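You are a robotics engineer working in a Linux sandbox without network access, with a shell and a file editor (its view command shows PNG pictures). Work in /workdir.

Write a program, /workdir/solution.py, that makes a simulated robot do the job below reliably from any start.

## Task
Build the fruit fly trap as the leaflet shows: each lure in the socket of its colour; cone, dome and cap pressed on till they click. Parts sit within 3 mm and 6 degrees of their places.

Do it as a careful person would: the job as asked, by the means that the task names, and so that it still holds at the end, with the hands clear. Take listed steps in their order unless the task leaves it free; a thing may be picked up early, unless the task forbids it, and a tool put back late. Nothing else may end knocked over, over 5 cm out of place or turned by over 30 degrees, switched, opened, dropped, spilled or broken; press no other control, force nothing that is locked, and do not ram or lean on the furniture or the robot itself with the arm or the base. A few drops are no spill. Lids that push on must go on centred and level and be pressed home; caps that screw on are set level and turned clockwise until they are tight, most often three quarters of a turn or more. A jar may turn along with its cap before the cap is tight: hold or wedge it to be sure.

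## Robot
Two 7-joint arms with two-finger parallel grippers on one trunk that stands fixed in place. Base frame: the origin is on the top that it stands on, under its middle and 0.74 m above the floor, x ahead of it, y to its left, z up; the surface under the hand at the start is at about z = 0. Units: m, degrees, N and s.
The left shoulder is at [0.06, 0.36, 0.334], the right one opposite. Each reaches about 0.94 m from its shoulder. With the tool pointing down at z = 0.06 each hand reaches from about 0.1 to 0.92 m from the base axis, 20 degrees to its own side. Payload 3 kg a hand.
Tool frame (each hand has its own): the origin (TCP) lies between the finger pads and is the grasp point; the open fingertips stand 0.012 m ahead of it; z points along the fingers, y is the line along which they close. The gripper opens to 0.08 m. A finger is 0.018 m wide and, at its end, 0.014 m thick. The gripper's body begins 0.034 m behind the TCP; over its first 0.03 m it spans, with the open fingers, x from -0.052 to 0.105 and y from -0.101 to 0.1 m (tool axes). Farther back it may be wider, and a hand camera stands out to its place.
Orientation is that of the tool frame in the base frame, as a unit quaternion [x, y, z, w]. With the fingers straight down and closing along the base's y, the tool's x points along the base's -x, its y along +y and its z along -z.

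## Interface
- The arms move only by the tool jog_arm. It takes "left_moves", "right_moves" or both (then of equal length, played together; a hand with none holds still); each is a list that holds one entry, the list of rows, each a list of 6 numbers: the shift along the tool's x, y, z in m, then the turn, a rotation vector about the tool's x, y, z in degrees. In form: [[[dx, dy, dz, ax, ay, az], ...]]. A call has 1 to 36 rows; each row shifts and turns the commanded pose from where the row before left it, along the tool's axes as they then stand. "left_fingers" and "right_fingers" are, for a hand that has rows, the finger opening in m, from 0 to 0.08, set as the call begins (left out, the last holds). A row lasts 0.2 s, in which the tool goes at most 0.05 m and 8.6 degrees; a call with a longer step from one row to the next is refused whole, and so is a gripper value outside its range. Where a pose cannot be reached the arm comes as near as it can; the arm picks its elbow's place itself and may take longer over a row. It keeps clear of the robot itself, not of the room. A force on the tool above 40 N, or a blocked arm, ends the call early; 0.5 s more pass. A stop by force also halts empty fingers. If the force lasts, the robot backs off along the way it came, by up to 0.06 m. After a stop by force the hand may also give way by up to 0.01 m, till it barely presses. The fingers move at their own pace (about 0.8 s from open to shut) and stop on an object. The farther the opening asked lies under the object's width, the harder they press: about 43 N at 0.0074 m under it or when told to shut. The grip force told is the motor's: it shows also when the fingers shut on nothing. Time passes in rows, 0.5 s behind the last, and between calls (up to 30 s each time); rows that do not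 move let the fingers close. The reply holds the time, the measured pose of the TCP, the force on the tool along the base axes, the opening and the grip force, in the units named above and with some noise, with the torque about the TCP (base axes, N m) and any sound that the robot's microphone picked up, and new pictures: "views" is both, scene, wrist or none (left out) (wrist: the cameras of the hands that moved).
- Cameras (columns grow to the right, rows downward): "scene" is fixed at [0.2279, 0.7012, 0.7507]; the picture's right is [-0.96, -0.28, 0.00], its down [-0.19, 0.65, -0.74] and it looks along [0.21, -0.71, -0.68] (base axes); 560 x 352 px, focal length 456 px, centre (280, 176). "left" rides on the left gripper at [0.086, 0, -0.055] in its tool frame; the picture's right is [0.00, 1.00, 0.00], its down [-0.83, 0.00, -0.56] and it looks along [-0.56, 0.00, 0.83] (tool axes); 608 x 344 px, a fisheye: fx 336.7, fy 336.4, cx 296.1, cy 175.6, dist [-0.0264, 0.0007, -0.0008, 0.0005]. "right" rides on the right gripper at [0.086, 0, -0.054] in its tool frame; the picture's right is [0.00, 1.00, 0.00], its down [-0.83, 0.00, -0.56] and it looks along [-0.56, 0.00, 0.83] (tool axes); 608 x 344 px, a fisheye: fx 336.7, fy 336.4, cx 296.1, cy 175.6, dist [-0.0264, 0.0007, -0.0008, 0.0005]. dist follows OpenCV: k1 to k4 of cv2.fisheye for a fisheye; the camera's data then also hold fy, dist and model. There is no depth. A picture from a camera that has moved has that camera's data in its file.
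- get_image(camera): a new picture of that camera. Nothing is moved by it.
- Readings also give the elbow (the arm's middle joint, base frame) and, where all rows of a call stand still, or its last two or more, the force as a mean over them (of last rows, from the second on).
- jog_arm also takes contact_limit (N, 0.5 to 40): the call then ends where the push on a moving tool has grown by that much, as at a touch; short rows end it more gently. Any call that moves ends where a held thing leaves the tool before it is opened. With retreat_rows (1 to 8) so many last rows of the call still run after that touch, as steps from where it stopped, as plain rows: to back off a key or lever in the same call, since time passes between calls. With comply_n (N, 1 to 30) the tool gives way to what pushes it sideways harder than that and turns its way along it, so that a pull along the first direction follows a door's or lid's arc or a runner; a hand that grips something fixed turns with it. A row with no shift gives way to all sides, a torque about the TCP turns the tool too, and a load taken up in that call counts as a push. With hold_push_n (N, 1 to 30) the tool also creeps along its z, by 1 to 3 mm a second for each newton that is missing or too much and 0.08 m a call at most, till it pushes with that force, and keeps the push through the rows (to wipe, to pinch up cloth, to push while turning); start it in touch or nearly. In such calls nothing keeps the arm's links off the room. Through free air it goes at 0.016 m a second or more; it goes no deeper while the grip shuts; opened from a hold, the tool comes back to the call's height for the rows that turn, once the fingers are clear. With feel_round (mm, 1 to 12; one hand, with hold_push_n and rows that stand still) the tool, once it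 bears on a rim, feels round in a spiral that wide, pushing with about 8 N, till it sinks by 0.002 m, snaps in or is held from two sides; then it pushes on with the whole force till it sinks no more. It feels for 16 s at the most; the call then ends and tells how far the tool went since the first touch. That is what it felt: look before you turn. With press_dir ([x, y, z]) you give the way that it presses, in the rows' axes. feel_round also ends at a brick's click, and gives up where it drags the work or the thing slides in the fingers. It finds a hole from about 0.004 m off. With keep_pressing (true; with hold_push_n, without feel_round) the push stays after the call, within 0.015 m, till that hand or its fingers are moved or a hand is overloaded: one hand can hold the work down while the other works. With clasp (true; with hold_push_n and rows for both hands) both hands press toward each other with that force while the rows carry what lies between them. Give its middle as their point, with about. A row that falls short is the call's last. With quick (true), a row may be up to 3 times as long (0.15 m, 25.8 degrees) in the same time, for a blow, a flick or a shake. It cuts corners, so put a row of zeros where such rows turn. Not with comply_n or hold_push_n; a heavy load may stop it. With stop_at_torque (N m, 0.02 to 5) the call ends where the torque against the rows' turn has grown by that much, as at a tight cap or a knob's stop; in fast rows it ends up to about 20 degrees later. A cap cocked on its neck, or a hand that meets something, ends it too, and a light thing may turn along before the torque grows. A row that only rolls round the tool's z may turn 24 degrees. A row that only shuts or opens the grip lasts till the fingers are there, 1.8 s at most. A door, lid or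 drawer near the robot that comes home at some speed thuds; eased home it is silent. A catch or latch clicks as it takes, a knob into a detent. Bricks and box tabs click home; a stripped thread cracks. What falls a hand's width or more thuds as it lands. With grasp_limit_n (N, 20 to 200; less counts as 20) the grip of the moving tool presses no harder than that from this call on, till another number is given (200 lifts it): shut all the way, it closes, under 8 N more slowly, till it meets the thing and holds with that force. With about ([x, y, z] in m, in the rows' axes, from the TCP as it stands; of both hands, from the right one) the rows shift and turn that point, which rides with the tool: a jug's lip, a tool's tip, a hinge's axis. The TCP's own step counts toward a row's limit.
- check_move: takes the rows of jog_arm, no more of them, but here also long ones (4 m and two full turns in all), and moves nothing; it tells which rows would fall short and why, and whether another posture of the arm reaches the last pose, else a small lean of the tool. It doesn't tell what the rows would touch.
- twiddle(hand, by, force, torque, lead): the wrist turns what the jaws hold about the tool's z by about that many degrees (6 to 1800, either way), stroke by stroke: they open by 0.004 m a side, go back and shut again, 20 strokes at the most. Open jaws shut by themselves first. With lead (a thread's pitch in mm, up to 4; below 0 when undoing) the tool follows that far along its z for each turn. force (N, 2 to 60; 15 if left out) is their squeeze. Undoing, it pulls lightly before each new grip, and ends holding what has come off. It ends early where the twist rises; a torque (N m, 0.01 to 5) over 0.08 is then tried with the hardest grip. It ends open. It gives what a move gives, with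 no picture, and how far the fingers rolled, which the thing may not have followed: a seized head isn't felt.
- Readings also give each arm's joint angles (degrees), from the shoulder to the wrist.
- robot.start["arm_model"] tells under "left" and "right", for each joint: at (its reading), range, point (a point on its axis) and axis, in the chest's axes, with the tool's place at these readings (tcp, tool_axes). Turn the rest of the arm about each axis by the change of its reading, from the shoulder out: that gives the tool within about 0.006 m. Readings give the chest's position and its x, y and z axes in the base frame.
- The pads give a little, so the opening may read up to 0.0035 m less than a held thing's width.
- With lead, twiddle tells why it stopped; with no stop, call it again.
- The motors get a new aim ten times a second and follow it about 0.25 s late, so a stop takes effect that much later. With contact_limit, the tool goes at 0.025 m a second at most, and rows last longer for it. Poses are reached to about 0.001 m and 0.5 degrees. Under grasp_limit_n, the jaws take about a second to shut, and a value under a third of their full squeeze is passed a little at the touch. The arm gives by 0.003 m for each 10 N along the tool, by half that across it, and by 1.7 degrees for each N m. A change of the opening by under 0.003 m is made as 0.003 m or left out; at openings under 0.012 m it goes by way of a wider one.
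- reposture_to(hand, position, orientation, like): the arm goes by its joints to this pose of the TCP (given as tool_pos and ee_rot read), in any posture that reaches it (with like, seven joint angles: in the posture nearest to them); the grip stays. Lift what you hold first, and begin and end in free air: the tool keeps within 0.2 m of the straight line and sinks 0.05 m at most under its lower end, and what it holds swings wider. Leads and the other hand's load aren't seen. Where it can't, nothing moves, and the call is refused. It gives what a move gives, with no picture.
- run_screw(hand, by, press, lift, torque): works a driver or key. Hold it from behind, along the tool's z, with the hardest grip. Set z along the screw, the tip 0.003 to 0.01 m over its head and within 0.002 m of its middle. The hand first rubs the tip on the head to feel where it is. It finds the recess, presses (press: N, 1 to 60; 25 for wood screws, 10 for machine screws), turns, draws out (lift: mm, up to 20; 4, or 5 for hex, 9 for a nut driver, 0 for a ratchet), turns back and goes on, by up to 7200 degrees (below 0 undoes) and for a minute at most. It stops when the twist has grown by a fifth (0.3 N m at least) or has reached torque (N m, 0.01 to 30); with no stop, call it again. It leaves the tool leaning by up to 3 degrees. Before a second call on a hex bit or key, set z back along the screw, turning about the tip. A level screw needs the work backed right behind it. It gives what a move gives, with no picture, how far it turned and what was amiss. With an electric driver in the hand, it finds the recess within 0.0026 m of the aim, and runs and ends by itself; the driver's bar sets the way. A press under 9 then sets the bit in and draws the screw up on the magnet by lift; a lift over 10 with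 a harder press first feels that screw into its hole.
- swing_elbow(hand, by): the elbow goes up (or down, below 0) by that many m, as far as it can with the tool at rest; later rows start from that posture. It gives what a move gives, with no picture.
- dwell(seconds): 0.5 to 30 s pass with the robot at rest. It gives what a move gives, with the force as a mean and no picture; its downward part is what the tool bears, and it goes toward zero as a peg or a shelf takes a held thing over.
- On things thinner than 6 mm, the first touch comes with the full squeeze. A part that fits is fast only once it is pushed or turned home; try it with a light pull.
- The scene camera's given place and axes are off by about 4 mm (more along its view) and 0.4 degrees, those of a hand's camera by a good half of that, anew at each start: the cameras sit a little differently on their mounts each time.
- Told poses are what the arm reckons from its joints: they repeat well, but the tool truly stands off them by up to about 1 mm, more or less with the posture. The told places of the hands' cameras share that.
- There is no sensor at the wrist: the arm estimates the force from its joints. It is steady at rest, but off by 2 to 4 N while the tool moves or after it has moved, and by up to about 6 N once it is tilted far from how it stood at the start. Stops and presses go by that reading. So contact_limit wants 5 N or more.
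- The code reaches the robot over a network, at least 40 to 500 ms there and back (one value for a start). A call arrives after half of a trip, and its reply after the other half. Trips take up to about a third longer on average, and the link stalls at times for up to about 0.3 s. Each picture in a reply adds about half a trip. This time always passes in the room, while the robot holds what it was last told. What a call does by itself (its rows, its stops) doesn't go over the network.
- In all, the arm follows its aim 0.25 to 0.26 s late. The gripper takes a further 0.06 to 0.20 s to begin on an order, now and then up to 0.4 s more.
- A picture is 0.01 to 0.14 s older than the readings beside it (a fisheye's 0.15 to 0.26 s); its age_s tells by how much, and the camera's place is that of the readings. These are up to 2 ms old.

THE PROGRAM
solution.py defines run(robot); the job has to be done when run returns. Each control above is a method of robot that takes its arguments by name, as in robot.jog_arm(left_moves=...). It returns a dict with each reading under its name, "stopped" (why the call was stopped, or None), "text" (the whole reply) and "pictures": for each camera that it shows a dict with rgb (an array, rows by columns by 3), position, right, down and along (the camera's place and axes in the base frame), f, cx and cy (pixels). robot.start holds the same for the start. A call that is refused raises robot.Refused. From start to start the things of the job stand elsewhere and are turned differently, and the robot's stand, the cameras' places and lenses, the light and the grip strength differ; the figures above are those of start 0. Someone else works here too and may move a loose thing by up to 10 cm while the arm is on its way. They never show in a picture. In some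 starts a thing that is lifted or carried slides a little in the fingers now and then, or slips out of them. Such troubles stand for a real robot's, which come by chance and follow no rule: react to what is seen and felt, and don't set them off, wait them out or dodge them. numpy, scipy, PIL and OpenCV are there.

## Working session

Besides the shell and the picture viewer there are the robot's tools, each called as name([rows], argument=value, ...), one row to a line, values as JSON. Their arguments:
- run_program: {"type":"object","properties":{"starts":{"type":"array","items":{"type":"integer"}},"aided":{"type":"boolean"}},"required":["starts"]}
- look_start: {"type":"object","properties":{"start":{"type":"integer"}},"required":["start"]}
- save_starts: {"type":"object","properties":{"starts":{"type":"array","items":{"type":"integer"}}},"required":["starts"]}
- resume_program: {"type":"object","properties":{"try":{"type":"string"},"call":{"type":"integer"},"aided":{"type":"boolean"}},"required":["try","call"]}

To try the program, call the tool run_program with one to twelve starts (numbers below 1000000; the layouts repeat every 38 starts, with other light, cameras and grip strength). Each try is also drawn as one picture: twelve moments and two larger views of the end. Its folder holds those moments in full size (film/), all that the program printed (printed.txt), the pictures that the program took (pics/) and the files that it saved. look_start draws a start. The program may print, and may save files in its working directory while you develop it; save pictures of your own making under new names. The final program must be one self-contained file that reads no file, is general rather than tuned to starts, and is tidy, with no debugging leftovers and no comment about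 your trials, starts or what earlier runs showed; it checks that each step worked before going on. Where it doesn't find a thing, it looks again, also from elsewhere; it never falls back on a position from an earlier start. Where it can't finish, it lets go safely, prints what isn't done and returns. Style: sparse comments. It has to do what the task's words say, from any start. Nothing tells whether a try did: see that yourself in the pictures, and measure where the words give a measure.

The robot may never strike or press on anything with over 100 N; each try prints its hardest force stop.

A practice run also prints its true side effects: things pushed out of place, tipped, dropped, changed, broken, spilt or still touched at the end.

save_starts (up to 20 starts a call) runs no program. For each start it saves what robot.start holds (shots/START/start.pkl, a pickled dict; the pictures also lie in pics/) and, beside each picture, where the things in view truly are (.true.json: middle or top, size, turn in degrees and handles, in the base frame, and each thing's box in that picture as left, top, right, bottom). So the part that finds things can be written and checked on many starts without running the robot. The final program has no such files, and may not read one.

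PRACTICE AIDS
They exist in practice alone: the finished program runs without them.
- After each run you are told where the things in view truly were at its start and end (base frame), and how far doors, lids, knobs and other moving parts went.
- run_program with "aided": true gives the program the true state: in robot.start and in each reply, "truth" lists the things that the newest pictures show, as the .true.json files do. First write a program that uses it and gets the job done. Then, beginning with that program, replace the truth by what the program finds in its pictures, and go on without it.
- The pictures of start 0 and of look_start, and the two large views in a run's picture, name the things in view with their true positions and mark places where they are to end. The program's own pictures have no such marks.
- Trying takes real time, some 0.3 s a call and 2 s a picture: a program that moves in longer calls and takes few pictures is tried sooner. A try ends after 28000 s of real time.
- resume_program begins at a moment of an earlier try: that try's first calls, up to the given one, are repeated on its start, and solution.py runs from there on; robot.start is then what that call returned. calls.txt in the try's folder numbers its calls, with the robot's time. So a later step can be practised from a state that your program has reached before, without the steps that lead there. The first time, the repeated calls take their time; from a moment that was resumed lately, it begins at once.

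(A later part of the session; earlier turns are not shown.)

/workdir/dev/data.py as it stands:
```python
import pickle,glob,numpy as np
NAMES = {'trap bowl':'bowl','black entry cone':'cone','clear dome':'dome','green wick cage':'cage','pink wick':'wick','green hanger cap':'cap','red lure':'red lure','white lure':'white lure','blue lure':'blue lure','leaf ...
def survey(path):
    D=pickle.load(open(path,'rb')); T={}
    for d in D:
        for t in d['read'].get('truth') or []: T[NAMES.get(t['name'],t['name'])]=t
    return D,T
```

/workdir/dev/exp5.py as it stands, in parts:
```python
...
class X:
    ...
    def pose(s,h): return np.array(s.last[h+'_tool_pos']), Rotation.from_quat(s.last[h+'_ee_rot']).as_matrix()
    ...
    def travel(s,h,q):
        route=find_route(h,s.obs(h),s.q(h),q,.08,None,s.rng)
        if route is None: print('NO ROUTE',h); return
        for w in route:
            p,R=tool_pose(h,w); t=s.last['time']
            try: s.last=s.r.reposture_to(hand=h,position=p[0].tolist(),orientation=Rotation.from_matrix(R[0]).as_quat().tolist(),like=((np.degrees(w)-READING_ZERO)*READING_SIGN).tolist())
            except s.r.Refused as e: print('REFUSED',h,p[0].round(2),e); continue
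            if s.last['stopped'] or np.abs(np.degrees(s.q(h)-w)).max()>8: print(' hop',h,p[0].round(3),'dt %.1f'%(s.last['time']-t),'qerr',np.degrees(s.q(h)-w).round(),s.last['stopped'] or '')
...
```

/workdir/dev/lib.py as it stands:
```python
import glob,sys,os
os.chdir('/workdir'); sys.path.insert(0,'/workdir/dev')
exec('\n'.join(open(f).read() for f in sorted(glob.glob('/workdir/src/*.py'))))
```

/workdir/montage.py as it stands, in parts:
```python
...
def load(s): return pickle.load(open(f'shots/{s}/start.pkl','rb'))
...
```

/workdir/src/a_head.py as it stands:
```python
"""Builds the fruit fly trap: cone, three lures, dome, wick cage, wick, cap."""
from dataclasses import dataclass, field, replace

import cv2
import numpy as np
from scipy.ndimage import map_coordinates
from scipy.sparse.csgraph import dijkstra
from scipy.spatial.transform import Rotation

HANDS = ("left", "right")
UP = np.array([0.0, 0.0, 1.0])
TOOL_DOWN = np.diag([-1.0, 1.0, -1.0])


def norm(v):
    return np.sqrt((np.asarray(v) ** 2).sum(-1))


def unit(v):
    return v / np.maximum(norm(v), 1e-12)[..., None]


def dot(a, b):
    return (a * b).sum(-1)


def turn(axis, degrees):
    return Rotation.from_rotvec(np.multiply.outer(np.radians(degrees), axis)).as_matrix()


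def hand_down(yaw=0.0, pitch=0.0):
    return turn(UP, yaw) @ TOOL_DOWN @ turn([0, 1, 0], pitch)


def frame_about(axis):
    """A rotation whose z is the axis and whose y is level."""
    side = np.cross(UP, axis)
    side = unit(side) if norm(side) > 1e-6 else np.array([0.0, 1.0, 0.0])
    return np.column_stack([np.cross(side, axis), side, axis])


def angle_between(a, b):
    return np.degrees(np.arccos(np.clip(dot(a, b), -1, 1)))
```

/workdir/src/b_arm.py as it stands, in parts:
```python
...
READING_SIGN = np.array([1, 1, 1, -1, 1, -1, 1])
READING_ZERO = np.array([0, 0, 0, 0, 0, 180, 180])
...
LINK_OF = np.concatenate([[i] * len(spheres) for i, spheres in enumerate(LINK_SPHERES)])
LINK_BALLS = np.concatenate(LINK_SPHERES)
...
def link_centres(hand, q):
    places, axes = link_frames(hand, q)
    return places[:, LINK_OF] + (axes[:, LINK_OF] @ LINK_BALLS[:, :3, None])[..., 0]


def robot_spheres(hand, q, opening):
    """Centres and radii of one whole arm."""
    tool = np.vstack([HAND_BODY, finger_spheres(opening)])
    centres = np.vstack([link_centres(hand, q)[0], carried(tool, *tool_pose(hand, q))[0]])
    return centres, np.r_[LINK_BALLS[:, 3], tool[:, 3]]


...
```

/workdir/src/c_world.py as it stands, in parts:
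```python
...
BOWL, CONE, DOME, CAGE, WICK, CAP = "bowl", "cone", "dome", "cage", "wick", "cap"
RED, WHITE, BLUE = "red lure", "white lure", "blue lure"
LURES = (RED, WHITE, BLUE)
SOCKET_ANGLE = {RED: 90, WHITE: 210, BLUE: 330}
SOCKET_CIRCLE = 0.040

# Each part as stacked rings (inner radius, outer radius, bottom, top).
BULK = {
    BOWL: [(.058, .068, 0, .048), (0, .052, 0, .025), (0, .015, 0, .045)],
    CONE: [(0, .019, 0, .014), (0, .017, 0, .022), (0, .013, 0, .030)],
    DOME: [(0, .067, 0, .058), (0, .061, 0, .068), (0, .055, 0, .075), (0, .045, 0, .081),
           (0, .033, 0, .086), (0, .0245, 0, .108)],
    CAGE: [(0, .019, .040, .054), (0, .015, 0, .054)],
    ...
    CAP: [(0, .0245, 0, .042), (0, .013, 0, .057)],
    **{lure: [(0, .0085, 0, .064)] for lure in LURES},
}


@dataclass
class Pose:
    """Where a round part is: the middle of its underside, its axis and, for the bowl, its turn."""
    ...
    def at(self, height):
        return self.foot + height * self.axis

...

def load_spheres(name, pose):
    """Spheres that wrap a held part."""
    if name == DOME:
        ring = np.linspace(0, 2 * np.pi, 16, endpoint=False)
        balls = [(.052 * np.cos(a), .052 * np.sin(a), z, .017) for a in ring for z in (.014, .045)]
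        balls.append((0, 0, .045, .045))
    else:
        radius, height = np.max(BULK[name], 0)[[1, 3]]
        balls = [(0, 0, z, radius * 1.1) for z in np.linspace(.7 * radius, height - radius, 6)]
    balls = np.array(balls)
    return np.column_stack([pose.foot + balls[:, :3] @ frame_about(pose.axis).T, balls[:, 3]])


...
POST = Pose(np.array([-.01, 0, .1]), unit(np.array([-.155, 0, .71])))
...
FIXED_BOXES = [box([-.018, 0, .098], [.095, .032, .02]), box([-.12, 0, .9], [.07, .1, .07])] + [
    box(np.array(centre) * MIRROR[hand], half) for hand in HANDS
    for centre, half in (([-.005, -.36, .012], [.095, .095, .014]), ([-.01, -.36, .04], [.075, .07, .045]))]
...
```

View /tmp/m1.png

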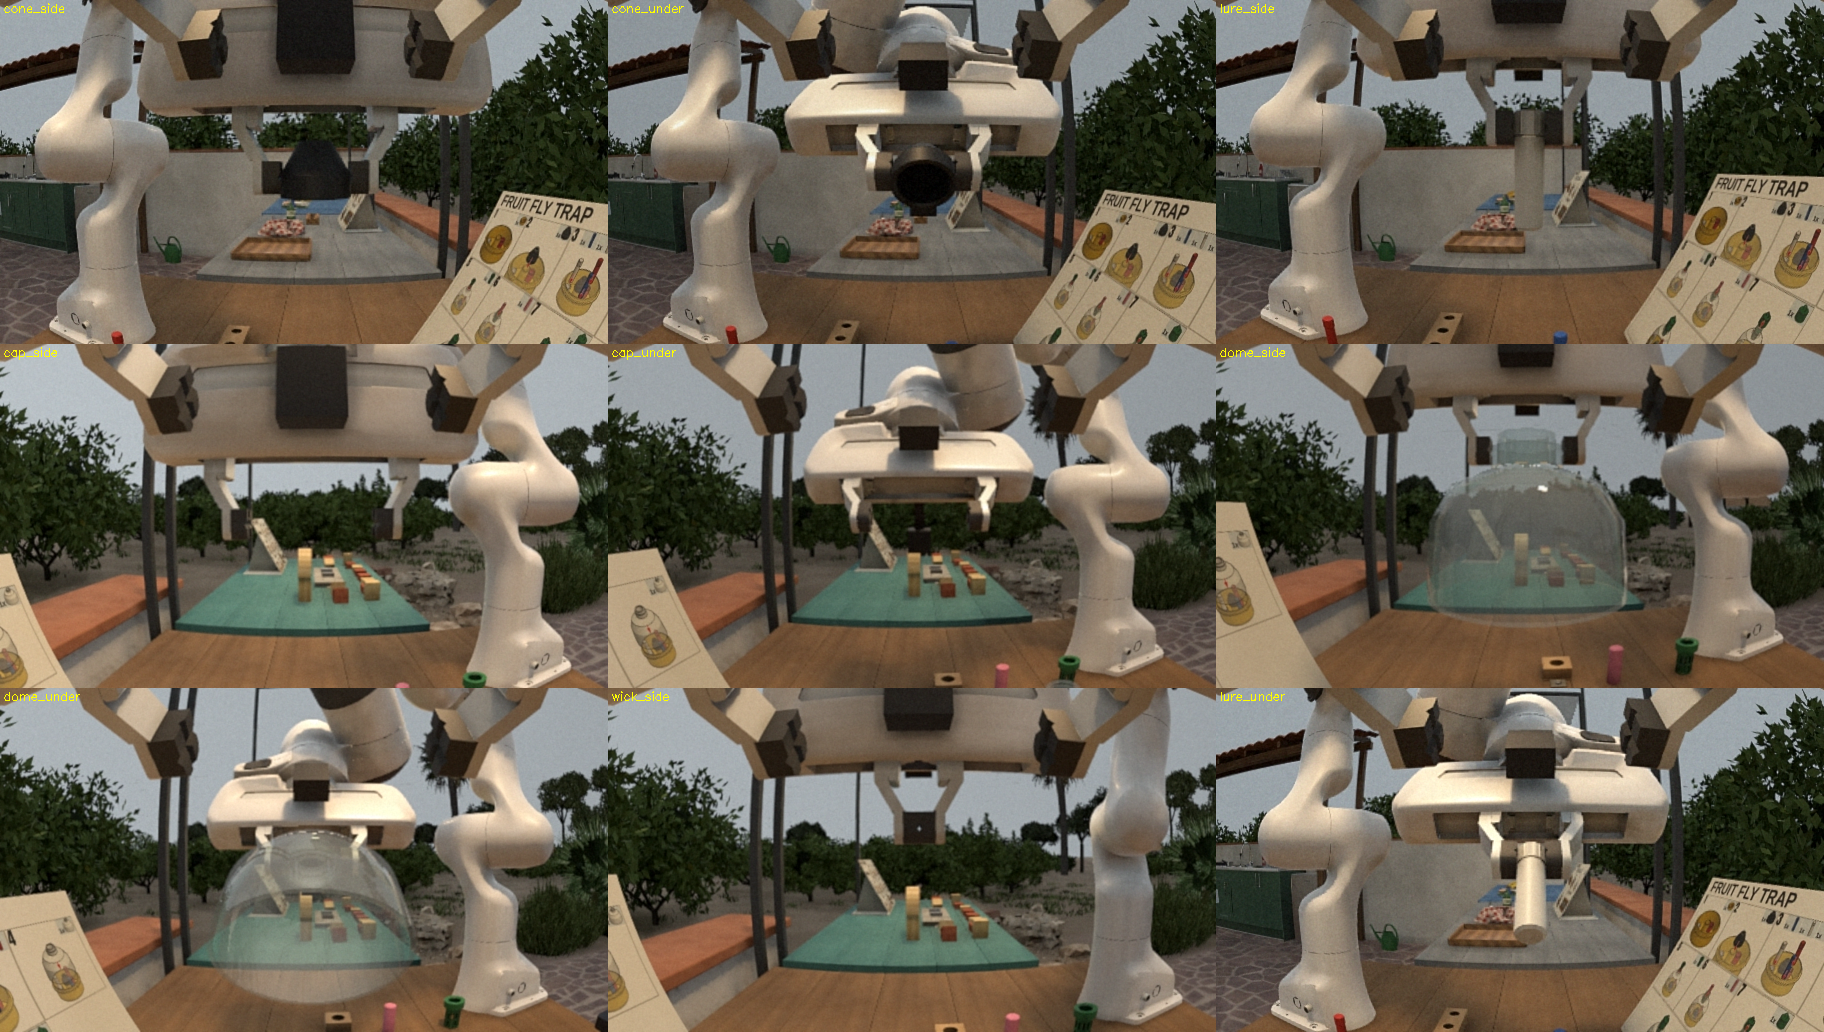

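```bash
cd /workdir; python - <<'E'
s=open('src/c_world.py').read()
old=s[s.index('# Each part as stacked rings'):s.index('@dataclass')]
new='''COLOUR = {BOWL: "yellow", CONE: "black", DOME: "pale", CAGE: "green", WICK: "pink", CAP: "green",
          RED: "red", WHITE: "pale", BLUE: "blue"}

# Each part's outline (radius, height), from the rim of its underside to the rim of its top.
OUTLINE = {name: np.array(outline) / 1000 for name, outline in {
    BOWL: [(61, 0), (65, 36), (68, 36.5), (68, 40), (63.5, 40.5), (63.5, 48)],
    CONE: [(19, 0), (19, 12), (8.5, 30)],
    DOME: [(67, 0), (67, 10), (65.5, 50), (55, 68), (38, 79), (24.3, 86), (24.3, 100), (19, 100.5), (19, 108)],
    CAGE: [(14, 0), (14.5, 40), (19, 40.5), (19, 54)],
    WICK: [(10, 0), (10, 60)],
    CAP: [(24.5, 0), (24.5, 40)],
    **{lure: [(7.8, 0), (7.8, 50), (8.5, 50.2), (8.5, 64)] for lure in LURES},
}.items()}

''' + old
s=s.replace(old,new); open('src/c_world.py','w').write(s)
E
cat > src/e_view.py <<'E'
# ---------------------------------------------------------------- pictures

WOOD = np.array([130.0, 90.0, 60.0])
# Red and blue (as shares, less the green share) and log brightness against the table: mean, spread.
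SHADES = {
    "wood": ((.137, -.102, -.1), (.024, .022, .6)),
    "yellow": ((.16, -.31, -.2), (.05, .06, .7)),
    "black": ((.04, -.025, -1.0), (.025, .025, .4)),
    "pale": ((.046, -.038, .4), (.026, .024, .4)),
    "green": ((-.18, -.2, -.5), (.07, .06, .8)),
    "pink": ((.22, .015, 0), (.035, .03, .6)),
    "red": ((.48, -.058, -.5), (.09, .035, .6)),
    "blue": ((-.07, .18, -.45), (.04, .06, .6)),
}
NEUTRAL = ("black", "pale")
CIRCLE = np.array([(np.cos(a), np.sin(a), 0) for a in np.linspace(0, 2 * np.pi, 16, endpoint=False)])
CORNERS = np.array([(x, y, z) for x in (-1, 0, 1) for y in np.linspace(-1, 1, 5) for z in (-1, 0, 1)])


def shades(rgb):
    total = rgb.sum(-1) + 12
    return np.stack([(rgb[..., 0] - rgb[..., 1]) / total, (rgb[..., 2] - rgb[..., 1]) / total,
                     np.log(total / (WOOD.sum() + 12))], -1)


def balanced(rgb):
    """The picture scaled so that the table has its standard colour."""
    pixels = rgb[::4, ::4].reshape(-1, 3)
    tint = shades(pixels)[:, :2]
    centre = np.array(SHADES["wood"][0][:2])
    for reach in (.06, .04, .025, .025):
        wood = norm(tint - centre) < reach
        if wood.mean() < .02:
            return rgb
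        centre = np.median(tint[wood], 0)
    return rgb * (WOOD / np.median(pixels[wood], 0)).astype(np.float32)


def box_points(centre, half, R):
    return centre + (CORNERS * half) @ R.T


def part_points(name, pose):
    """Convex clouds that together wrap a part."""
    ring = CIRCLE @ frame_about(pose.axis).T
    return [np.vstack([pose.at(bottom) + outer * ring, pose.at(top) + outer * ring])
            for _, outer, bottom, top in BULK[name]]


def finger_points(p, R, opening):
    tip = [(x, y, z) for x in (-.0095, .0095) for y in (-.0005, .016) for z in (.0125, -.007)]
    stem = [(x, y, z) for x in (-.011, .011) for y, z in ((.008, -.006), (.016, -.002), (.029, -.024), (.008, -.04),
                                                          (.029, -.04))]
    return [p + ((np.array(cloud) + [0, opening / 2, 0]) * [1, side, 1]) @ R.T
            for cloud in (tip, stem) for side in (-1, 1)]


class View:
    """One picture from a hand's camera, sorted into colours."""

    def __init__(self, picture, mount, spheres, fingers):
        axes = np.column_stack([picture[key] for key in ("right", "down", "along")])
        self.told = np.array(picture["position"]), Rotation.from_matrix(axes).as_matrix()
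        self.mount = mount
        self.remount()
        self.focal, self.centre = np.array([picture["f"], picture["fy"]]), np.array([picture["cx"], picture["cy"]])
        self.lens = np.r_[picture["dist"][::-1], 1]
        self.rgb = balanced(cv2.GaussianBlur(picture["rgb"].astype(np.float32), (0, 0), .7))
        self.size = np.array(self.rgb.shape[1::-1])
        shade = shades(self.rgb)
        likeness = {colour: (1 + (((shade - np.float32(mean)) / np.float32(spread)) ** 2).sum(-1) / 6) ** -4.5
                    for colour, (mean, spread) in SHADES.items()}
        total = sum(likeness.values()) + 3e-4
        self.maps = {colour: like / total for colour, like in likeness.items()}
        self.maps["other"] = 1 - self.maps["wood"]
        self.maps["light"] = shade[..., 2].copy()
        self.maps["warmth"] = (self.rgb[..., 1] - self.rgb[..., 2]) / 40
        self.depth = np.full(self.rgb.shape[:2], 9, np.float32)
        centres, radii = spheres
        across = [CIRCLE @ frame_about(ray).T for ray in unit(centres - self.p)]
        self.draw([c + (r + .008) * ring for c, r, ring in zip(centres, radii, across)] + fingers
                  + [box_points(centre, half + .006, R) for centre, half, R in FIXED_BOXES])
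        self.robot_depth = self.depth.copy()

    def remount(self):
        p, R = self.told
        self.p, self.R = p + R @ self.mount[:3], R @ Rotation.from_rotvec(self.mount[3:]).as_matrix()

    def project(self, X):
        c = (X - self.p) @ self.R
        side = np.maximum(np.hypot(c[..., 0], c[..., 1]), 1e-9)
        angle = np.minimum(np.arctan2(side, c[..., 2]), 1.6)
        radius = angle * np.polyval(self.lens, angle ** 2)
        return c[..., :2] * (radius / side)[..., None] * self.focal + self.centre

    def draw(self, clouds):
        for cloud in clouds:
            if ((cloud - self.p) @ self.R[:, 2]).min() < .01:
                continue
            hull = cv2.convexHull(self.project(cloud).round().astype(np.int32))
            layer = cv2.fillConvexPoly(np.full_like(self.depth, 9), hull, float(norm(cloud.mean(0) - self.p)))
            np.minimum(self.depth, layer, out=self.depth)

    def shade(self, clouds):
        """Marks what these things, and the robot, hide."""
        self.remount()
        self.depth = self.robot_depth.copy()
        self.draw(clouds)

    def read(self, image, uv, order=cv2.INTER_LINEAR):
        grid = uv.reshape(-1, uv.shape[-2], 2).astype(np.float32)
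        return cv2.remap(image, grid, None, order, borderMode=cv2.BORDER_REPLICATE).reshape(
            uv.shape[:-1] + image.shape[2:])

    def find(self, X, colour):
        """Pixels of the points X, and whether the picture can tell their colour."""
        uv = self.project(X)
        distance = norm(X - self.p)
        clear = self.read(self.depth, uv, cv2.INTER_NEAREST) > (8 if colour in NEUTRAL else distance - .01)
        return uv, clear & (distance < .8) & ((uv > 1) & (uv < self.size - 2)).all(-1)


def vote(views, colour, X):
    """Mean of a map at the points X over the views that show them."""
    total, count = np.zeros(X.shape[:-1]), 0.3
    for view in views:
        uv, clear = view.find(X, colour)
        total += clear * view.read(view.maps[colour], uv)
        count = count + clear
    return total / count


E
cat > dev/load.py <<'E'
exec(open('/workdir/dev/lib.py').read())
from data import *
def rd_q(r,h): return np.radians(READING_SIGN*np.array(r[h+'_joint angles'])+READING_ZERO)
def rd_pose(r,h): return np.array(r[h+'_tool_pos']), Rotation.from_quat(r[h+'_ee_rot']).as_matrix()
FEET=np.array([(0.06,s*.36,z,r) for s in (-1,1) for z,r in ((.03,.074),(.1,.062))]+[(0,0,.03,.05),(0,0,.07,.05)]+[(*POST.at(t),.02) for t in np.arange(0,.5,.025)])
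def mkview(pic,r,h,mount):
    o='left' if h=='right' else 'right'; C,Rr=robot_spheres(o,rd_q(r,o),.08)
    own=LINK_OF<=4
    sph=(np.vstack([C,link_centres(h,rd_q(r,h))[0][own],FEET[:,:3]]),np.r_[Rr,LINK_BALLS[own,3],FEET[:,3]])
    return View(pic,mount,sph,finger_points(*rd_pose(r,h),r[h+'_grip_width']))
def load_survey(f):
    D,T=survey(f); M={h:np.zeros(6) for h in HANDS}
    return [mkview(d['pic'],d['read'],d['cam'],M[d['cam']]) for d in D if d['cam']!='scene'],T,M
def load_shot(f,mount=None):
    d=pickle.load(open(f,'rb')); r=d['read']; h=min(HANDS,key=lambda h:norm(d['pic']['position']-np.array(r[h+'_tool_pos'])))
    return mkview(d['pic'],r,h,np.zeros(6) if mount is None else mount[h]),{NAMES.get(t['name']):t for t in r.get('truth') or []},h,r
PAL=dict(wood=(40,70,110),yellow=(0,255,255),black=(255,0,160),pale=(255,255,255),green=(0,255,0),pink=(200,120,255),red=(0,0,255),blue=(255,80,0))
def classim(v):
    im=sum(v.maps[c][...,None]*np.array(PAL[c]) for c in PAL); im[v.depth<8]*=.5; return im.astype(np.uint8)
def sheet(ims,cols,out='/tmp/m1.png',sc=1):
    ims=[cv2.resize(i,None,fx=sc,fy=sc,interpolation=cv2.INTER_AREA) for i in ims]
    while len(ims)%cols: ims.append(ims[0]*0)
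    cv2.imwrite(out,np.vstack([np.hstack(ims[i:i+cols]) for i in range(0,len(ims),cols)]))
E
cat > dev/t.py <<'E'
exec(open('/workdir/dev/load.py').read())
import time; t=time.time(); V,T,M=load_survey('runs/008_start17/survey.pkl'); print(time.time()-t)
ims=[classim(V[i]) for i in (3,4,6,7,11,12)]
for f in ('cone_grip','cone_near','white lure_near','dome_hover2','dome_near','dome_done'): ims.append(classim(load_shot(f'runs/006_start7/{f}.pkl')[0]))
sheet(ims,3)
E
python dev/t.py
```

```text
1.3171632289886475
```

View /tmp/m1.png

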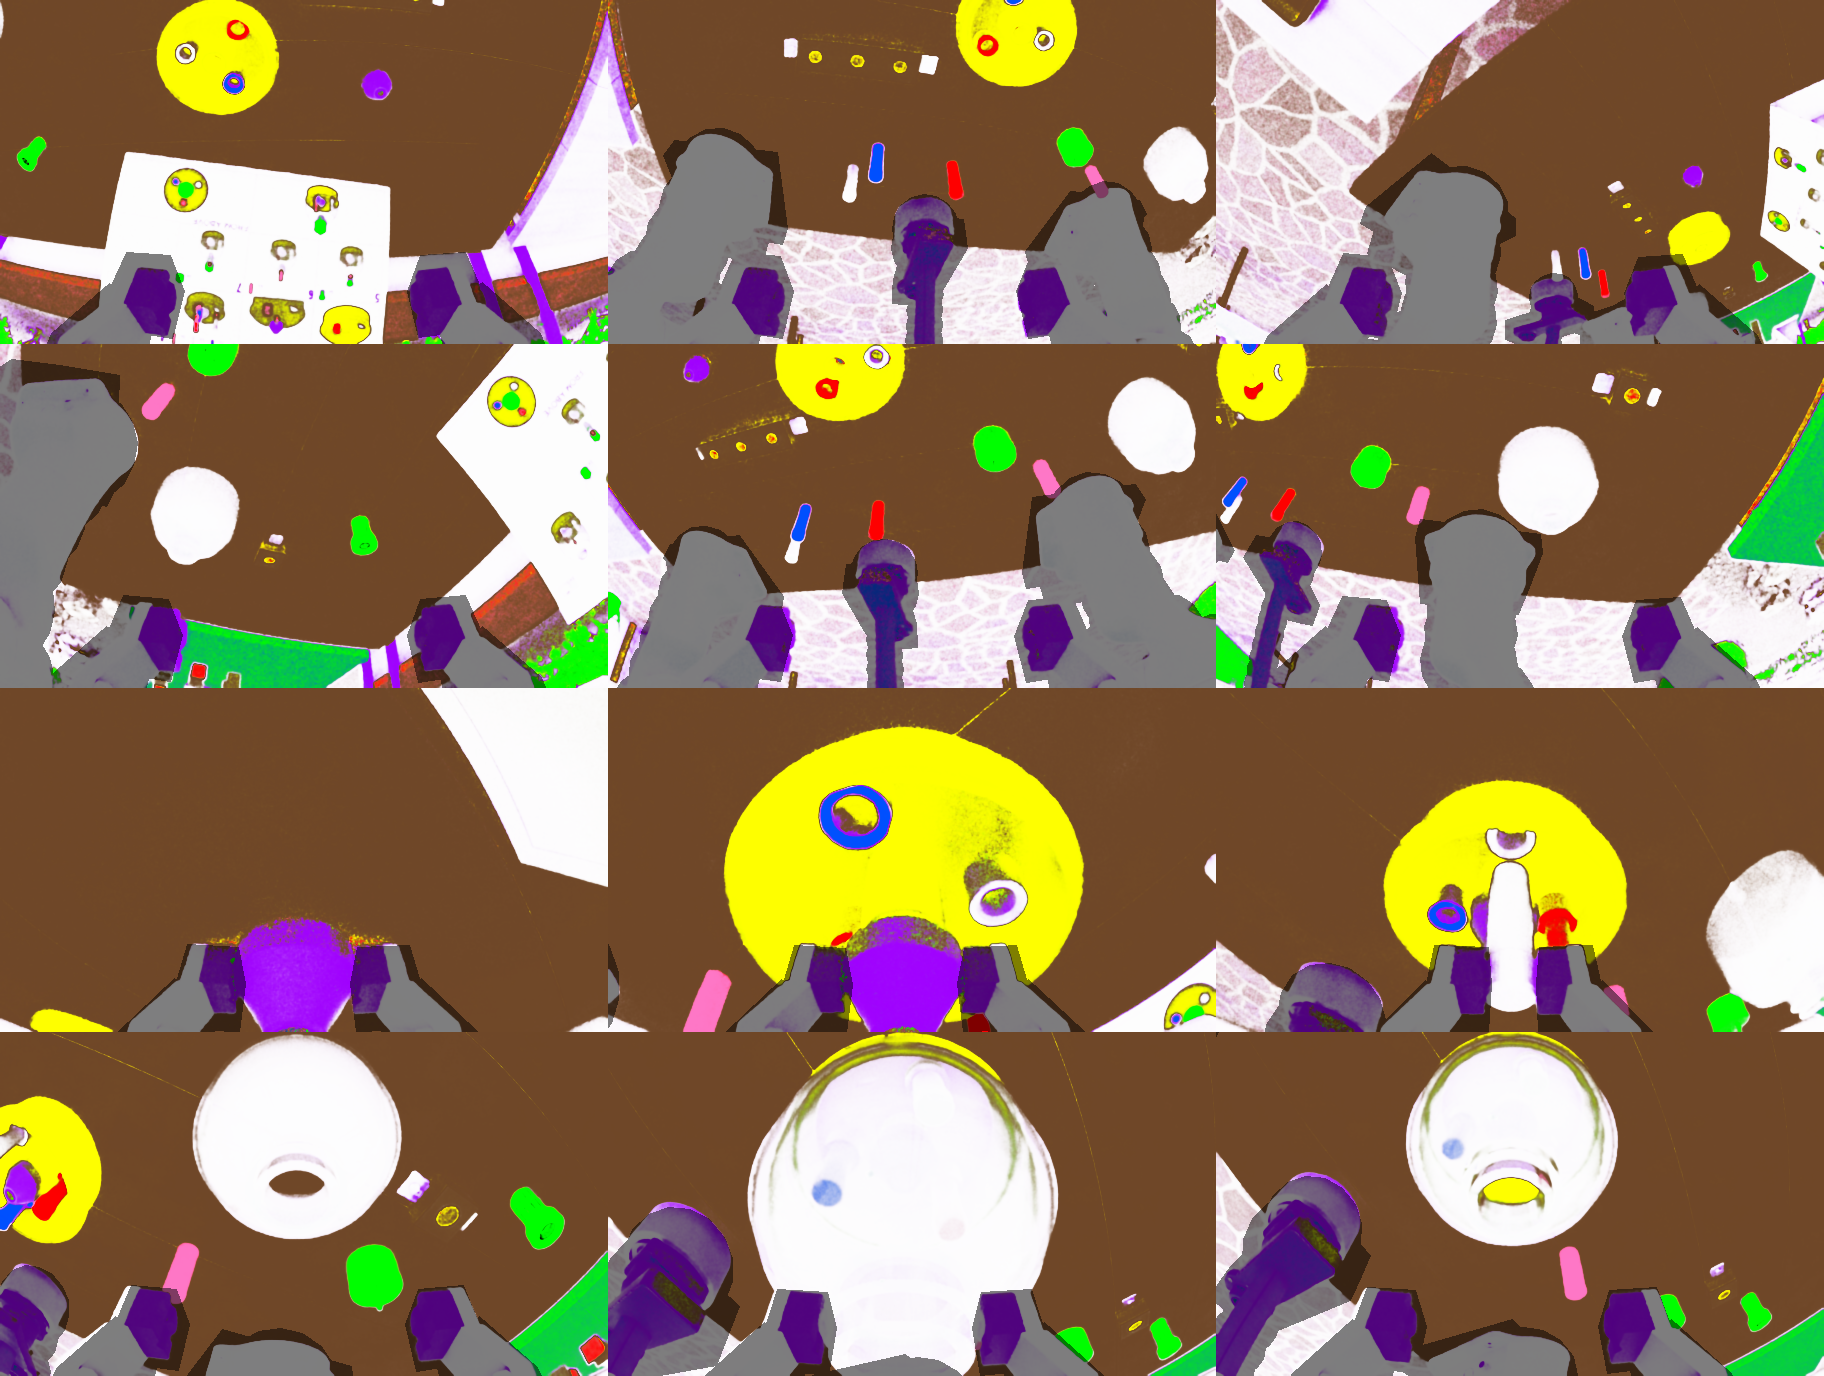

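```bash
cd /workdir; python - <<'E'
s=open('src/c_world.py').read()
s=s.replace('''RED, WHITE, BLUE = "red lure"''','''TRAP = "trap"  # the bowl with the dome on
RED, WHITE, BLUE = "red lure"''')
s=s.replace('''RED: "red", WHITE: "pale", BLUE: "blue"}''','''RED: "red", WHITE: "pale", BLUE: "blue", TRAP: "other"}''')
s=s.replace('''}.items()}
''','''}.items()}
OUTLINE[TRAP] = np.vstack([OUTLINE[BOWL][:4], OUTLINE[DOME] + [0, .0402]])

# The leans of its axis, in degrees, at which a part can rest on the table.
LEANS = {BOWL: [0], TRAP: [0], CONE: [0, 90, 120, 180], DOME: [0, 91, 180], CAGE: [0, 84, 180], WICK: [0, 90],
         CAP: [0, 90, 140], **{lure: [0, 89] for lure in LURES}}
''')
s=s.replace('''    **{lure: [(0, .0085, 0, .064)] for lure in LURES},
}
''','''    **{lure: [(0, .0085, 0, .064)] for lure in LURES},
}
BULK[TRAP] = [(0, .068, 0, .041)] + [(0, radius, .04, top + .04) for _, radius, _, top in BULK[DOME]]
''')
s=s.replace('''def load_spheres(''','''def resting(name, spot, lean=0.0, heading=0.0):
    """The part at rest on the table with its middle over the spot."""
    axis = turn(UP, heading) @ turn([0, 1, 0], lean) @ UP
    radius, height = np.vstack([OUTLINE[name], [(.003, BULK[name][-1][3])] * (name == CAP) or OUTLINE[name]]).T
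    foot = np.array([*spot[:2], 0]) - axis * OUTLINE[name][-1, 1] / 2
    foot[2] = (radius * np.hypot(*axis[:2]) - height * axis[2]).max()
    return Pose(foot, axis)


def middle(name, pose):
    return pose.at(OUTLINE[name][-1, 1] / 2)


def socket(bowl, lure):
    return bowl.foot + turn(UP, bowl.yaw + SOCKET_ANGLE[lure]) @ [SOCKET_CIRCLE, 0, 0]


def load_spheres(''')
open('src/c_world.py','w').write(s)
s=open('src/e_view.py').read()
s=s.replace('NEUTRAL = ("black", "pale")','NEUTRAL = ("black", "pale", "other")')
s=s.replace('''        self.maps["light"] = shade[..., 2].copy()
''','''        self.maps["light"] = shade[..., 2].copy()
        self.maps["dark"] = np.clip(-.3 - shade[..., 2], 0, 2) * 1.2 + .3 * self.maps["black"]
''')
open('src/e_view.py','w').write(s)
E
cat > src/f_fit.py <<'E'
# ---------------------------------------------------------------- fitting parts to pictures

SOCKET_RING = (.0102, .0245)
BOWL_RIM = (.0622, .048)
MOUNT_PLAY = np.array([.0015, .0015, .002, .003, .003, .003])
# The twists (shift, turn), each one spread long, by which a fit may move a part.
ON_TABLE = np.diag([.01, .01, 0, 0, 0, .2])
ANYWHERE = np.diag([.005, .005, .005, .1, .1, .1])


def silhouette(name, pose, eye):
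    """Points on the part's outer contour as seen from the eye, and the way out of it at each."""
    frame, outline = frame_about(pose.axis), OUTLINE[name]
    c = frame.T @ (eye - pose.foot)
    off_axis = max(np.hypot(c[0], c[1]), 1e-6)
    corners = np.vstack([outline[0] * [0, 1], outline, outline[-1] * [0, 1]])
    sides = np.diff(corners, axis=0)
    normals = unit(sides[:, ::-1] * [1, -1])
    gap = .0015 + outline[:, 0].max() / 25
    around = np.linspace(-np.pi, np.pi, int(2 * np.pi * outline[:, 0].max() / gap), endpoint=False)
    bias = dot(normals, [0, c[2]] - corners[:-1])
    facing = normals[:, :1] * off_axis * np.cos(around) + bias[:, None] > 0
    rims, steps = np.nonzero(facing[:-1] != facing[1:])
    marks = [(*outline[i], around[j], 0, 0, 1, *(normals[i] + normals[i + 1])) for i, j in zip(rims, steps)]
    for i in range(1, len(outline)):
        if abs(bias[i]) < abs(normals[i, 0]) * off_axis:
            angle, count = np.arccos(-bias[i] / (normals[i, 0] * off_axis)), int(norm(sides[i]) / gap)
            marks += [(*(corners[i] + sides[i] * (k + .5) / count), sign * angle, *sides[i], 0, *normals[i])
                      for k in range(count) for sign in (-1, 1)]
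    r, z, angle, along_r, along_z, along_rim, out_r, out_z = np.array(marks).T[..., None]
    angle = angle + np.arctan2(c[1], c[0])
    radial = np.hstack([np.cos(angle), np.sin(angle), 0 * angle])
    X = r * radial + z * UP
    ray = unit(X - c)
    out = unit(np.cross(ray, along_r * radial + along_z * UP + along_rim * np.cross(UP, radial)))
    out *= np.sign(dot(out, out_r * radial + out_z * UP))[:, None]
    line = (X + .0004 * out)[:, None] + ray[:, None] * (np.linspace(-1, 1, 61) ** 3 * 2 * outline.max())[:, None]
    outer = (norm(line[..., :2]) > np.interp(line[..., 2], outline[:, 1], outline[:, 0], 0, 0)).all(1)
    return pose.foot + X[outer] @ frame.T, out[outer] @ frame.T


def ring_points(centre, axis, radius, eye):
    angle = np.linspace(0, 2 * np.pi, 30 + int(radius * 700), endpoint=False)
    radial = np.column_stack([np.cos(angle), np.sin(angle), 0 * angle]) @ frame_about(axis).T
    X = centre + radius * radial
    return X, unit(np.cross(X - eye, np.cross(axis, radial)))


def shifted(rows, by):
    return np.take(rows, np.clip(np.arange(rows.shape[1]) + by, 0, rows.shape[1] - 1), 1)


def search_lines(view, X, out, colour, reach, ring_width=None):
    """Looks across the contour (or ring) at each point: pixels to the match, whether it shows, whether found."""
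    pixel = norm(X - view.p) / view.focal[0]
    steps = np.arange(-reach - 5, reach + 6)
    uv, clear = view.find(X[:, None] + (pixel[:, None] * steps)[..., None] * out[:, None],
                          colour if ring_width is None else None)
    value = view.read(view.maps["dark" if colour == "black" else colour], uv)
    if ring_width is None:
        fall = sum(shifted(value, -k) - shifted(value, k) for k in (2, 3, 4)) / 3
        rgb = np.log(view.read(view.rgb, uv) + 40)
        peak = norm(shifted(rgb, 1) - shifted(rgb, -1))
        strength = np.minimum(fall, 1)
    else:
        half = int(np.clip(np.median(ring_width / pixel) * .6 + 2, 2, 6))
        peak = gaussian_filter1d(value, half * .45, axis=1)
        strength = value - np.maximum(shifted(value, half), shifted(value, -half))
    usable = clear & shifted(clear, 2) & shifted(clear, -2) & (np.abs(steps) <= reach)
    merit = usable * (strength > .25) * np.sqrt(np.abs(strength)) * np.abs(peak) / (1 + (steps / reach) ** 2)
    rows, best = np.arange(len(X)), np.clip(merit.argmax(1), 1, len(steps) - 2)
    before, top, after = (peak[rows, best + k] for k in (-1, 0, 1))
    fine = np.clip((after - before) / (2 * np.maximum(2 * top - before - after, 1e-6)), -1, 1)
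    return steps[best] + fine, usable[:, reach + 5], merit[rows, best] > 0


def match(view, name, pose, reach):
    """Model points, their normals, the pixels to what the picture shows there and whether it was found."""
    features = [(*silhouette(name, pose, view.p), COLOUR[name], None)]
    if name == BOWL:
        features += [(*ring_points(socket(pose, lure) + SOCKET_RING[1] * pose.axis, pose.axis, SOCKET_RING[0], view.p),
                      COLOUR[lure], .003) for lure in LURES]
    if name in (BOWL, TRAP):
        features.append((*ring_points(pose.at(BOWL_RIM[1]), pose.axis, BOWL_RIM[0], view.p), "warmth", .0025))
    found = []
    for X, out, colour, ring_width in features:
        offset, shows, hit = search_lines(view, X, out, colour, reach, ring_width)
        keep = shows if ring_width is None else shows & hit
        found.append((X[keep], out[keep], offset[keep], hit[keep]))
    return [np.concatenate(column) for column in zip(*found)]


@dataclass
class Fit:
    pose: Pose
    score: float  # share of the visible contour that the pictures bear out
    seen: int  # contour points in sight


def moved(pose, twist, pivot):
    R = Rotation.from_rotvec(twist[3:]).as_matrix()
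    return Pose(pivot + twist[:3] + R @ (pose.foot - pivot), R @ pose.axis, pose.yaw + np.degrees(twist[5]))


def pull_on(view, name, pose, pivot, reach):
    """Weighted equations for a twist of the part and of the camera, and the quality of each match."""
    X, out, offset, hit = match(view, name, pose, reach)
    scale = (view.focal[0] / norm(X - view.p))[:, None]
    part = np.hstack([out, np.cross(X - pivot, out)]) * scale
    camera = -np.hstack([out @ view.R, np.cross(X - view.p, out) @ view.R]) * scale
    weight = hit / (1 + (offset / (reach / 4)) ** 2) / 1.5
    return part * weight[:, None], camera * weight[:, None], offset * weight, hit / (1 + (offset / 1.5) ** 2)


def refine(views, name, start, freedom=ON_TABLE, pivot=None, reaches=(14, 10, 7, 5, 4, 4)):
    """Moves the part until its contour lies on the edges in the pictures."""
    pivot = middle(name, start) if pivot is None else pivot
    pose, amount, quality = start, np.zeros(6), []
    for reach in reaches:
        J, _, miss, quality = map(np.concatenate, zip(*(pull_on(view, name, pose, pivot, reach) for view in views)))
        J = J @ freedom.T
        amount += np.linalg.solve(J.T @ J + np.eye(6), J.T @ miss - amount)
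        pose = moved(start, amount @ freedom, pivot)
    return Fit(pose, np.sum(quality) / (len(quality) + 5), len(quality))


def calibrate(views, parts, shade, rounds=4):
    """Finds how the cameras sit on their mounts, from several views of the same parts."""
    mounts = list({id(view.mount): view.mount for view in views}.values())
    spread = np.concatenate([np.diag(ON_TABLE)] * len(parts) + [MOUNT_PLAY] * len(mounts))
    for reach in np.linspace(8, 4, rounds).astype(int):
        H, g = np.eye(len(spread)), -np.r_[np.zeros(6 * len(parts)), np.concatenate([m / MOUNT_PLAY for m in mounts])]
        for i, (name, pose) in enumerate(parts.items()):
            for view in shade(views, name):
                part, camera, miss, _ = pull_on(view, name, pose, middle(name, pose), reach)
                j = len(parts) + [mount is view.mount for mount in mounts].index(True)
                slots = np.r_[6 * i:6 * i + 6, 6 * j:6 * j + 6]
                J = np.hstack([part, camera]) * spread[slots]
                H[np.ix_(slots, slots)] += J.T @ J
                g[slots] += J.T @ miss
        steps = (np.linalg.solve(H, g) * spread).reshape(-1, 6)
        for (name, pose), step in zip(list(parts.items()), steps):
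            parts[name] = moved(pose, step, middle(name, pose))
        for mount, step in zip(mounts, steps[len(parts):]):
            mount += step
    return parts


# ---------------------------------------------------------------- searching

TABLE = (-.07, .74, -.74, .82)


def grid(area, step, height=0.0):
    x, y = np.meshgrid(np.arange(area[0], area[1], step), np.arange(area[2], area[3], step), indexing="ij")
    return np.stack([x, y, np.full_like(x, height)], -1)


def square(spot, reach):
    return spot[0] - reach, spot[0] + reach, spot[1] - reach, spot[1] + reach


def peaks(points, score, apart, least, most):
    found, score = [], score.copy()
    while len(found) < most and score.max() > least:
        found.append(points[np.unravel_index(score.argmax(), score.shape)])
        score[norm(points - found[-1]) < apart] = 0
    return found


def best_views(views, spot, most=5):
    showing = [view for view in views if view.find((spot + .02 * CIRCLE[::4])[None], None)[1].any()]
    return sorted(showing, key=lambda view: norm(view.p - spot))[:most]


def core_points(name, pose):
    outline = OUTLINE[name]
    heights = np.linspace(.1, .9, 4) * outline[-1, 1]
    ring = CIRCLE[::4] @ frame_about(pose.axis).T
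    return np.vstack([pose.at(z) + .75 * np.interp(z, outline[:, 1], outline[:, 0]) * ring for z in heights])


def bowl_turn(views, bowl):
    yaws = np.arange(0, 360, 5.0)
    rings = {lure: np.array([socket(replace(bowl, yaw=yaw), lure) for yaw in yaws])[:, None]
             + SOCKET_RING[0] * CIRCLE + SOCKET_RING[1] * UP for lure in LURES}
    return yaws[sum(vote(views, COLOUR[lure], rings[lure]).mean(1) for lure in LURES).argmax()]


def seek(views, name, area=TABLE):
    """The best fit of the part anywhere in the area, in any way that it can rest."""
    radius, height = OUTLINE[name].max(0)
    step = max(.004, radius / 5)
    points = grid(area, step, min(radius, height / 2))
    votes = vote(views, COLOUR[name], points)
    blobs = gaussian_filter(votes, .5 * radius / step) - gaussian_filter(votes, 2 * radius / step + 2)
    best = Fit(resting(name, (0, 0)), 0.0, 0)
    for spot in peaks(points, blobs, 2 * radius + .02, max(.1, blobs.max() * .4), 4):
        near, guesses = best_views(views, spot), []
        if not near:
            continue
        shifts = grid(square((0, 0), .025 + height / (1 + len(near))), step * .8).reshape(-1, 3)
        for lean in LEANS[name]:
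            for heading in np.arange(0, 360, 22.5) if lean % 180 else [0]:
                pose = resting(name, spot, lean, heading)
                cover = vote(near, COLOUR[name], core_points(name, pose) + shifts[:, None]).mean(1)
                pose.foot += shifts[cover > cover.max() - .02].mean(0)
                guesses.append((cover.max() + (lean == 0), pose))
        for _, pose in sorted(guesses, key=lambda guess: -guess[0])[:6]:
            if name == BOWL:
                pose.yaw = bowl_turn(near, refine(near, name, pose).pose)
            fit = refine(near, name, pose)
            best = max(best, fit, key=lambda f: f.score + .03 * f.pose.axis[2])
        if best.score > .75:
            break
    return best


E
sed -i 's/from scipy.ndimage import map_coordinates/from scipy.ndimage import gaussian_filter, gaussian_filter1d/' src/a_head.py
cat >> dev/load.py <<'E'
def tpose(t):
    return Pose(np.array(t['centre'])-UP*t['size'][2]/2,yaw=t['yaw'])
def overlay(v,name,pose,reach=4,zoom=3,half=None):
    X,out,off,hit=match(v,name,pose,reach); c=v.project(middle(name,pose)); uv=v.project(X)
    if half is None: half=int(np.abs(uv-c).max()+12) if len(uv) else 40
    z=300/(2*half); A=np.array([[z,0,150-z*c[0]],[0,z,150-z*c[1]]]); im=cv2.warpAffine(np.clip(v.rgb[:,:,::-1]*1.3,0,255).astype(np.uint8),A,(300,300),flags=cv2.INTER_CUBIC)
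    px=norm(X-v.p)/v.focal[0]; uv2=v.project(X+(px*off)[:,None]*out)
    for a,b,h in zip(uv,uv2,hit):
        a=(a-c)*z+150; b=(b-c)*z+150
        if h: cv2.line(im,tuple(a.round().astype(int)),tuple(b.round().astype(int)),(0,0,255),1)
        cv2.circle(im,tuple(a.round().astype(int)),1,(255,255,0) if h else (255,0,255),-1)
    return im[::-1,::-1].copy()
E
cat > dev/t.py <<'E'
exec(open('/workdir/dev/load.py').read())
import time
for s in (17,34,15):
    V,T,M=load_survey(f'runs/008_start{s}/survey.pkl')
    for n in (BOWL,DOME,CAP,CAGE,CONE,WICK,RED,WHITE,BLUE):
        t=time.time(); f=seek(V,n); print(s,n,'%.2f'%f.score,f.seen,((middle(n,f.pose)-T[n]['centre'])[:2]*1000).round(1),f.pose.axis.round(2),round(f.pose.yaw-T[n]['yaw'],1) if n==BOWL else '','%.1fs'%(time.time()-t))
E
python dev/t.py
```

```text
17 bowl 0.31 764 [ 1.6 -9.2] [0. 0. 1.] 10.1 0.3s
17 dome 0.64 704 [ 0.8 -1.5] [0. 0. 1.]  1.8s
17 cap 0.55 428 [-1.9 -1.8] [0. 0. 1.]  0.8s
17 cage 0.60 494 [0.6 2.6] [0. 0. 1.]  1.0s
17 cone 0.52 302 [ 0.4 -1. ] [0. 0. 1.]  0.7s
17 wick 0.69 475 [-1.4 -2.6] [0. 0. 1.]  0.5s
17 red lure 0.81 497 [-3.4 -0.5] [0. 0. 1.]  0.5s
17 white lure 0.71 461 [-4.1  0.5] [0. 0. 1.]  1.8s
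17 blue lure 0.76 495 [-4.6 -0.7] [0. 0. 1.]  0.6s
34 bowl 0.62 1001 [-0.6 -2.2] [0. 0. 1.] 358.8 0.4s
34 dome 0.70 718 [-0.2 -0.8] [0. 0. 1.]  2.3s
34 cap 0.63 447 [-0.7  0.5] [0. 0. 1.]  1.2s
34 cage 0.67 492 [0.1 0.4] [0. 0. 1.]  1.4s
34 cone 0.71 160 [451.9 338.2] [-0.57  0.82  0.  ]  1.0s
34 wick 0.72 456 [ 1.  -0.1] [0. 0. 1.]  0.5s
34 red lure 0.76 501 [-2.5  1.6] [0.49 0.87 0.02]  0.6s
34 white lure 0.74 493 [-0.8  1.9] [0. 0. 1.]  1.7s
34 blue lure 0.80 477 [-1.   0.3] [0. 0. 1.]  0.5s
15 bowl 0.59 1000 [5.5 0.9] [0. 0. 1.] 362.6 0.3s
15 dome 0.62 771 [1.9 0.3] [0. 0. 1.]  2.0s
15 cap 0.55 470 [-3.1  3.6] [0. 0. 1.]  0.8s
15 cage 0.57 390 [ 1.6 -1.4] [0. 0. 1.]  0.9s
15 cone 0.70 400 [-0.3  1.2] [0. 0. 1.]  1.7s
15 wick 0.57 467 [-1. -0.] [0. 0. 1.]  0.5s
15 red lure 0.54 406 [-0.7  1.9] [0. 0. 1.]  0.6s
15 white lure 0.51 454 [-2.2  3.9] [0. 0. 1.]  2.0s
15 blue lure 0.56 454 [0.3 2.7] [0. 0. 1.]  0.6s
```

```bash
cd /workdir; cat >> dev/load.py <<'E'
def shader(parts):
    def shade(views,name):
        near=best_views(views,middle(name,parts[name]),8)
        for v in near: v.shade([c for n,p in parts.items() if n!=name and not(n==BOWL and norm(p.foot-parts[name].foot)<.07) for c in part_points(n,p)])
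        return near
    return shade
PARTS=(BOWL,DOME,CAP,CAGE,CONE,WICK,RED,WHITE,BLUE)
E
cat > dev/t.py <<'E'
exec(open('/workdir/dev/load.py').read())
import time
ims=[]
for s in (17,15,3):
    V,T,M=load_survey(f'runs/008_start{s}/survey.pkl')
    P={n:tpose(T[n]) for n in PARTS if T[n]['tilt']<5}
    t=time.time(); P=calibrate(V,P,shader(P),6); print(s,time.time()-t,{h:(M[h]*1000).round(1) for h in M})
    for n in P:
        near=shader(P)(V,n); f=refine(near,n,P[n],reaches=(4,)); print(n,'%.2f'%f.score,((middle(n,P[n])-T[n]['centre'])[:2]*1000).round(1),end='; ')
        if s==17 and n in (BOWL,DOME,CAP,CAGE,CONE,RED): ims+=[overlay(v,n,P[n]) for v in near[:3]]
    print()
sheet(ims,6)
E
python dev/t.py
```

```text
17 1.483274221420288 {'left': array([ 2.3,  1.3, -0.2,  7.2, -1.7,  0.8]), 'right': array([-1.2,  1.4, -3.1,  3.6, -2.8, -0.1])}
bowl 0.80 [0.1 0. ]; dome 0.80 [ 0.2 -0.8]; cap 0.64 [0.  0.4]; cage 0.75 [ 0.4 -0.3]; cone 0.72 [-0.1  0.8]; wick 0.89 [ 0.8 -0.2]; red lure 0.86 [0.3 0.5]; white lure 0.90 [-0.   0.5]; blue lure 0.88 [-0.9  0. ]; 
15 1.4266026020050049 {'left': array([-1.3, -0.8, -0.9,  0.2,  3. , -1.7]), 'right': array([ 2.7,  2.1,  2.9, -2.1, -3.2,  0.6])}
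bowl 0.74 [-0.2  0.4]; dome 0.74 [-1.5 -0. ]; cap 0.67 [1.1 0.2]; cage 0.78 [-0.4 -0.2]; cone 0.78 [-0.2  0.6]; wick 0.91 [-0.2 -0. ]; red lure 0.89 [-0.2  1.4]; white lure 0.90 [0.  0.9]; blue lure 0.91 [-0.2  1.3]; 
3 1.6452131271362305 {'left': array([ 2.6, -0.4,  1.5, -0.6, -1.7,  0.6]), 'right': array([-1.8,  2.1, -5.6, -5.5, -1.8, -1.2])}
bowl 0.76 [0.4 0.2]; dome 0.77 [-1.   0.1]; cap 0.69 [-0.2 -0. ]; cage 0.83 [-0.7 -1.1]; cone 0.74 [-0.2 -0.6]; wick 0.91 [ 0.2 -0.8]; red lure 0.90 [-0.6 -0.4]; white lure 0.92 [-0.4  0. ]; blue lure 0.91 [-0.2 -0.9]; 
```

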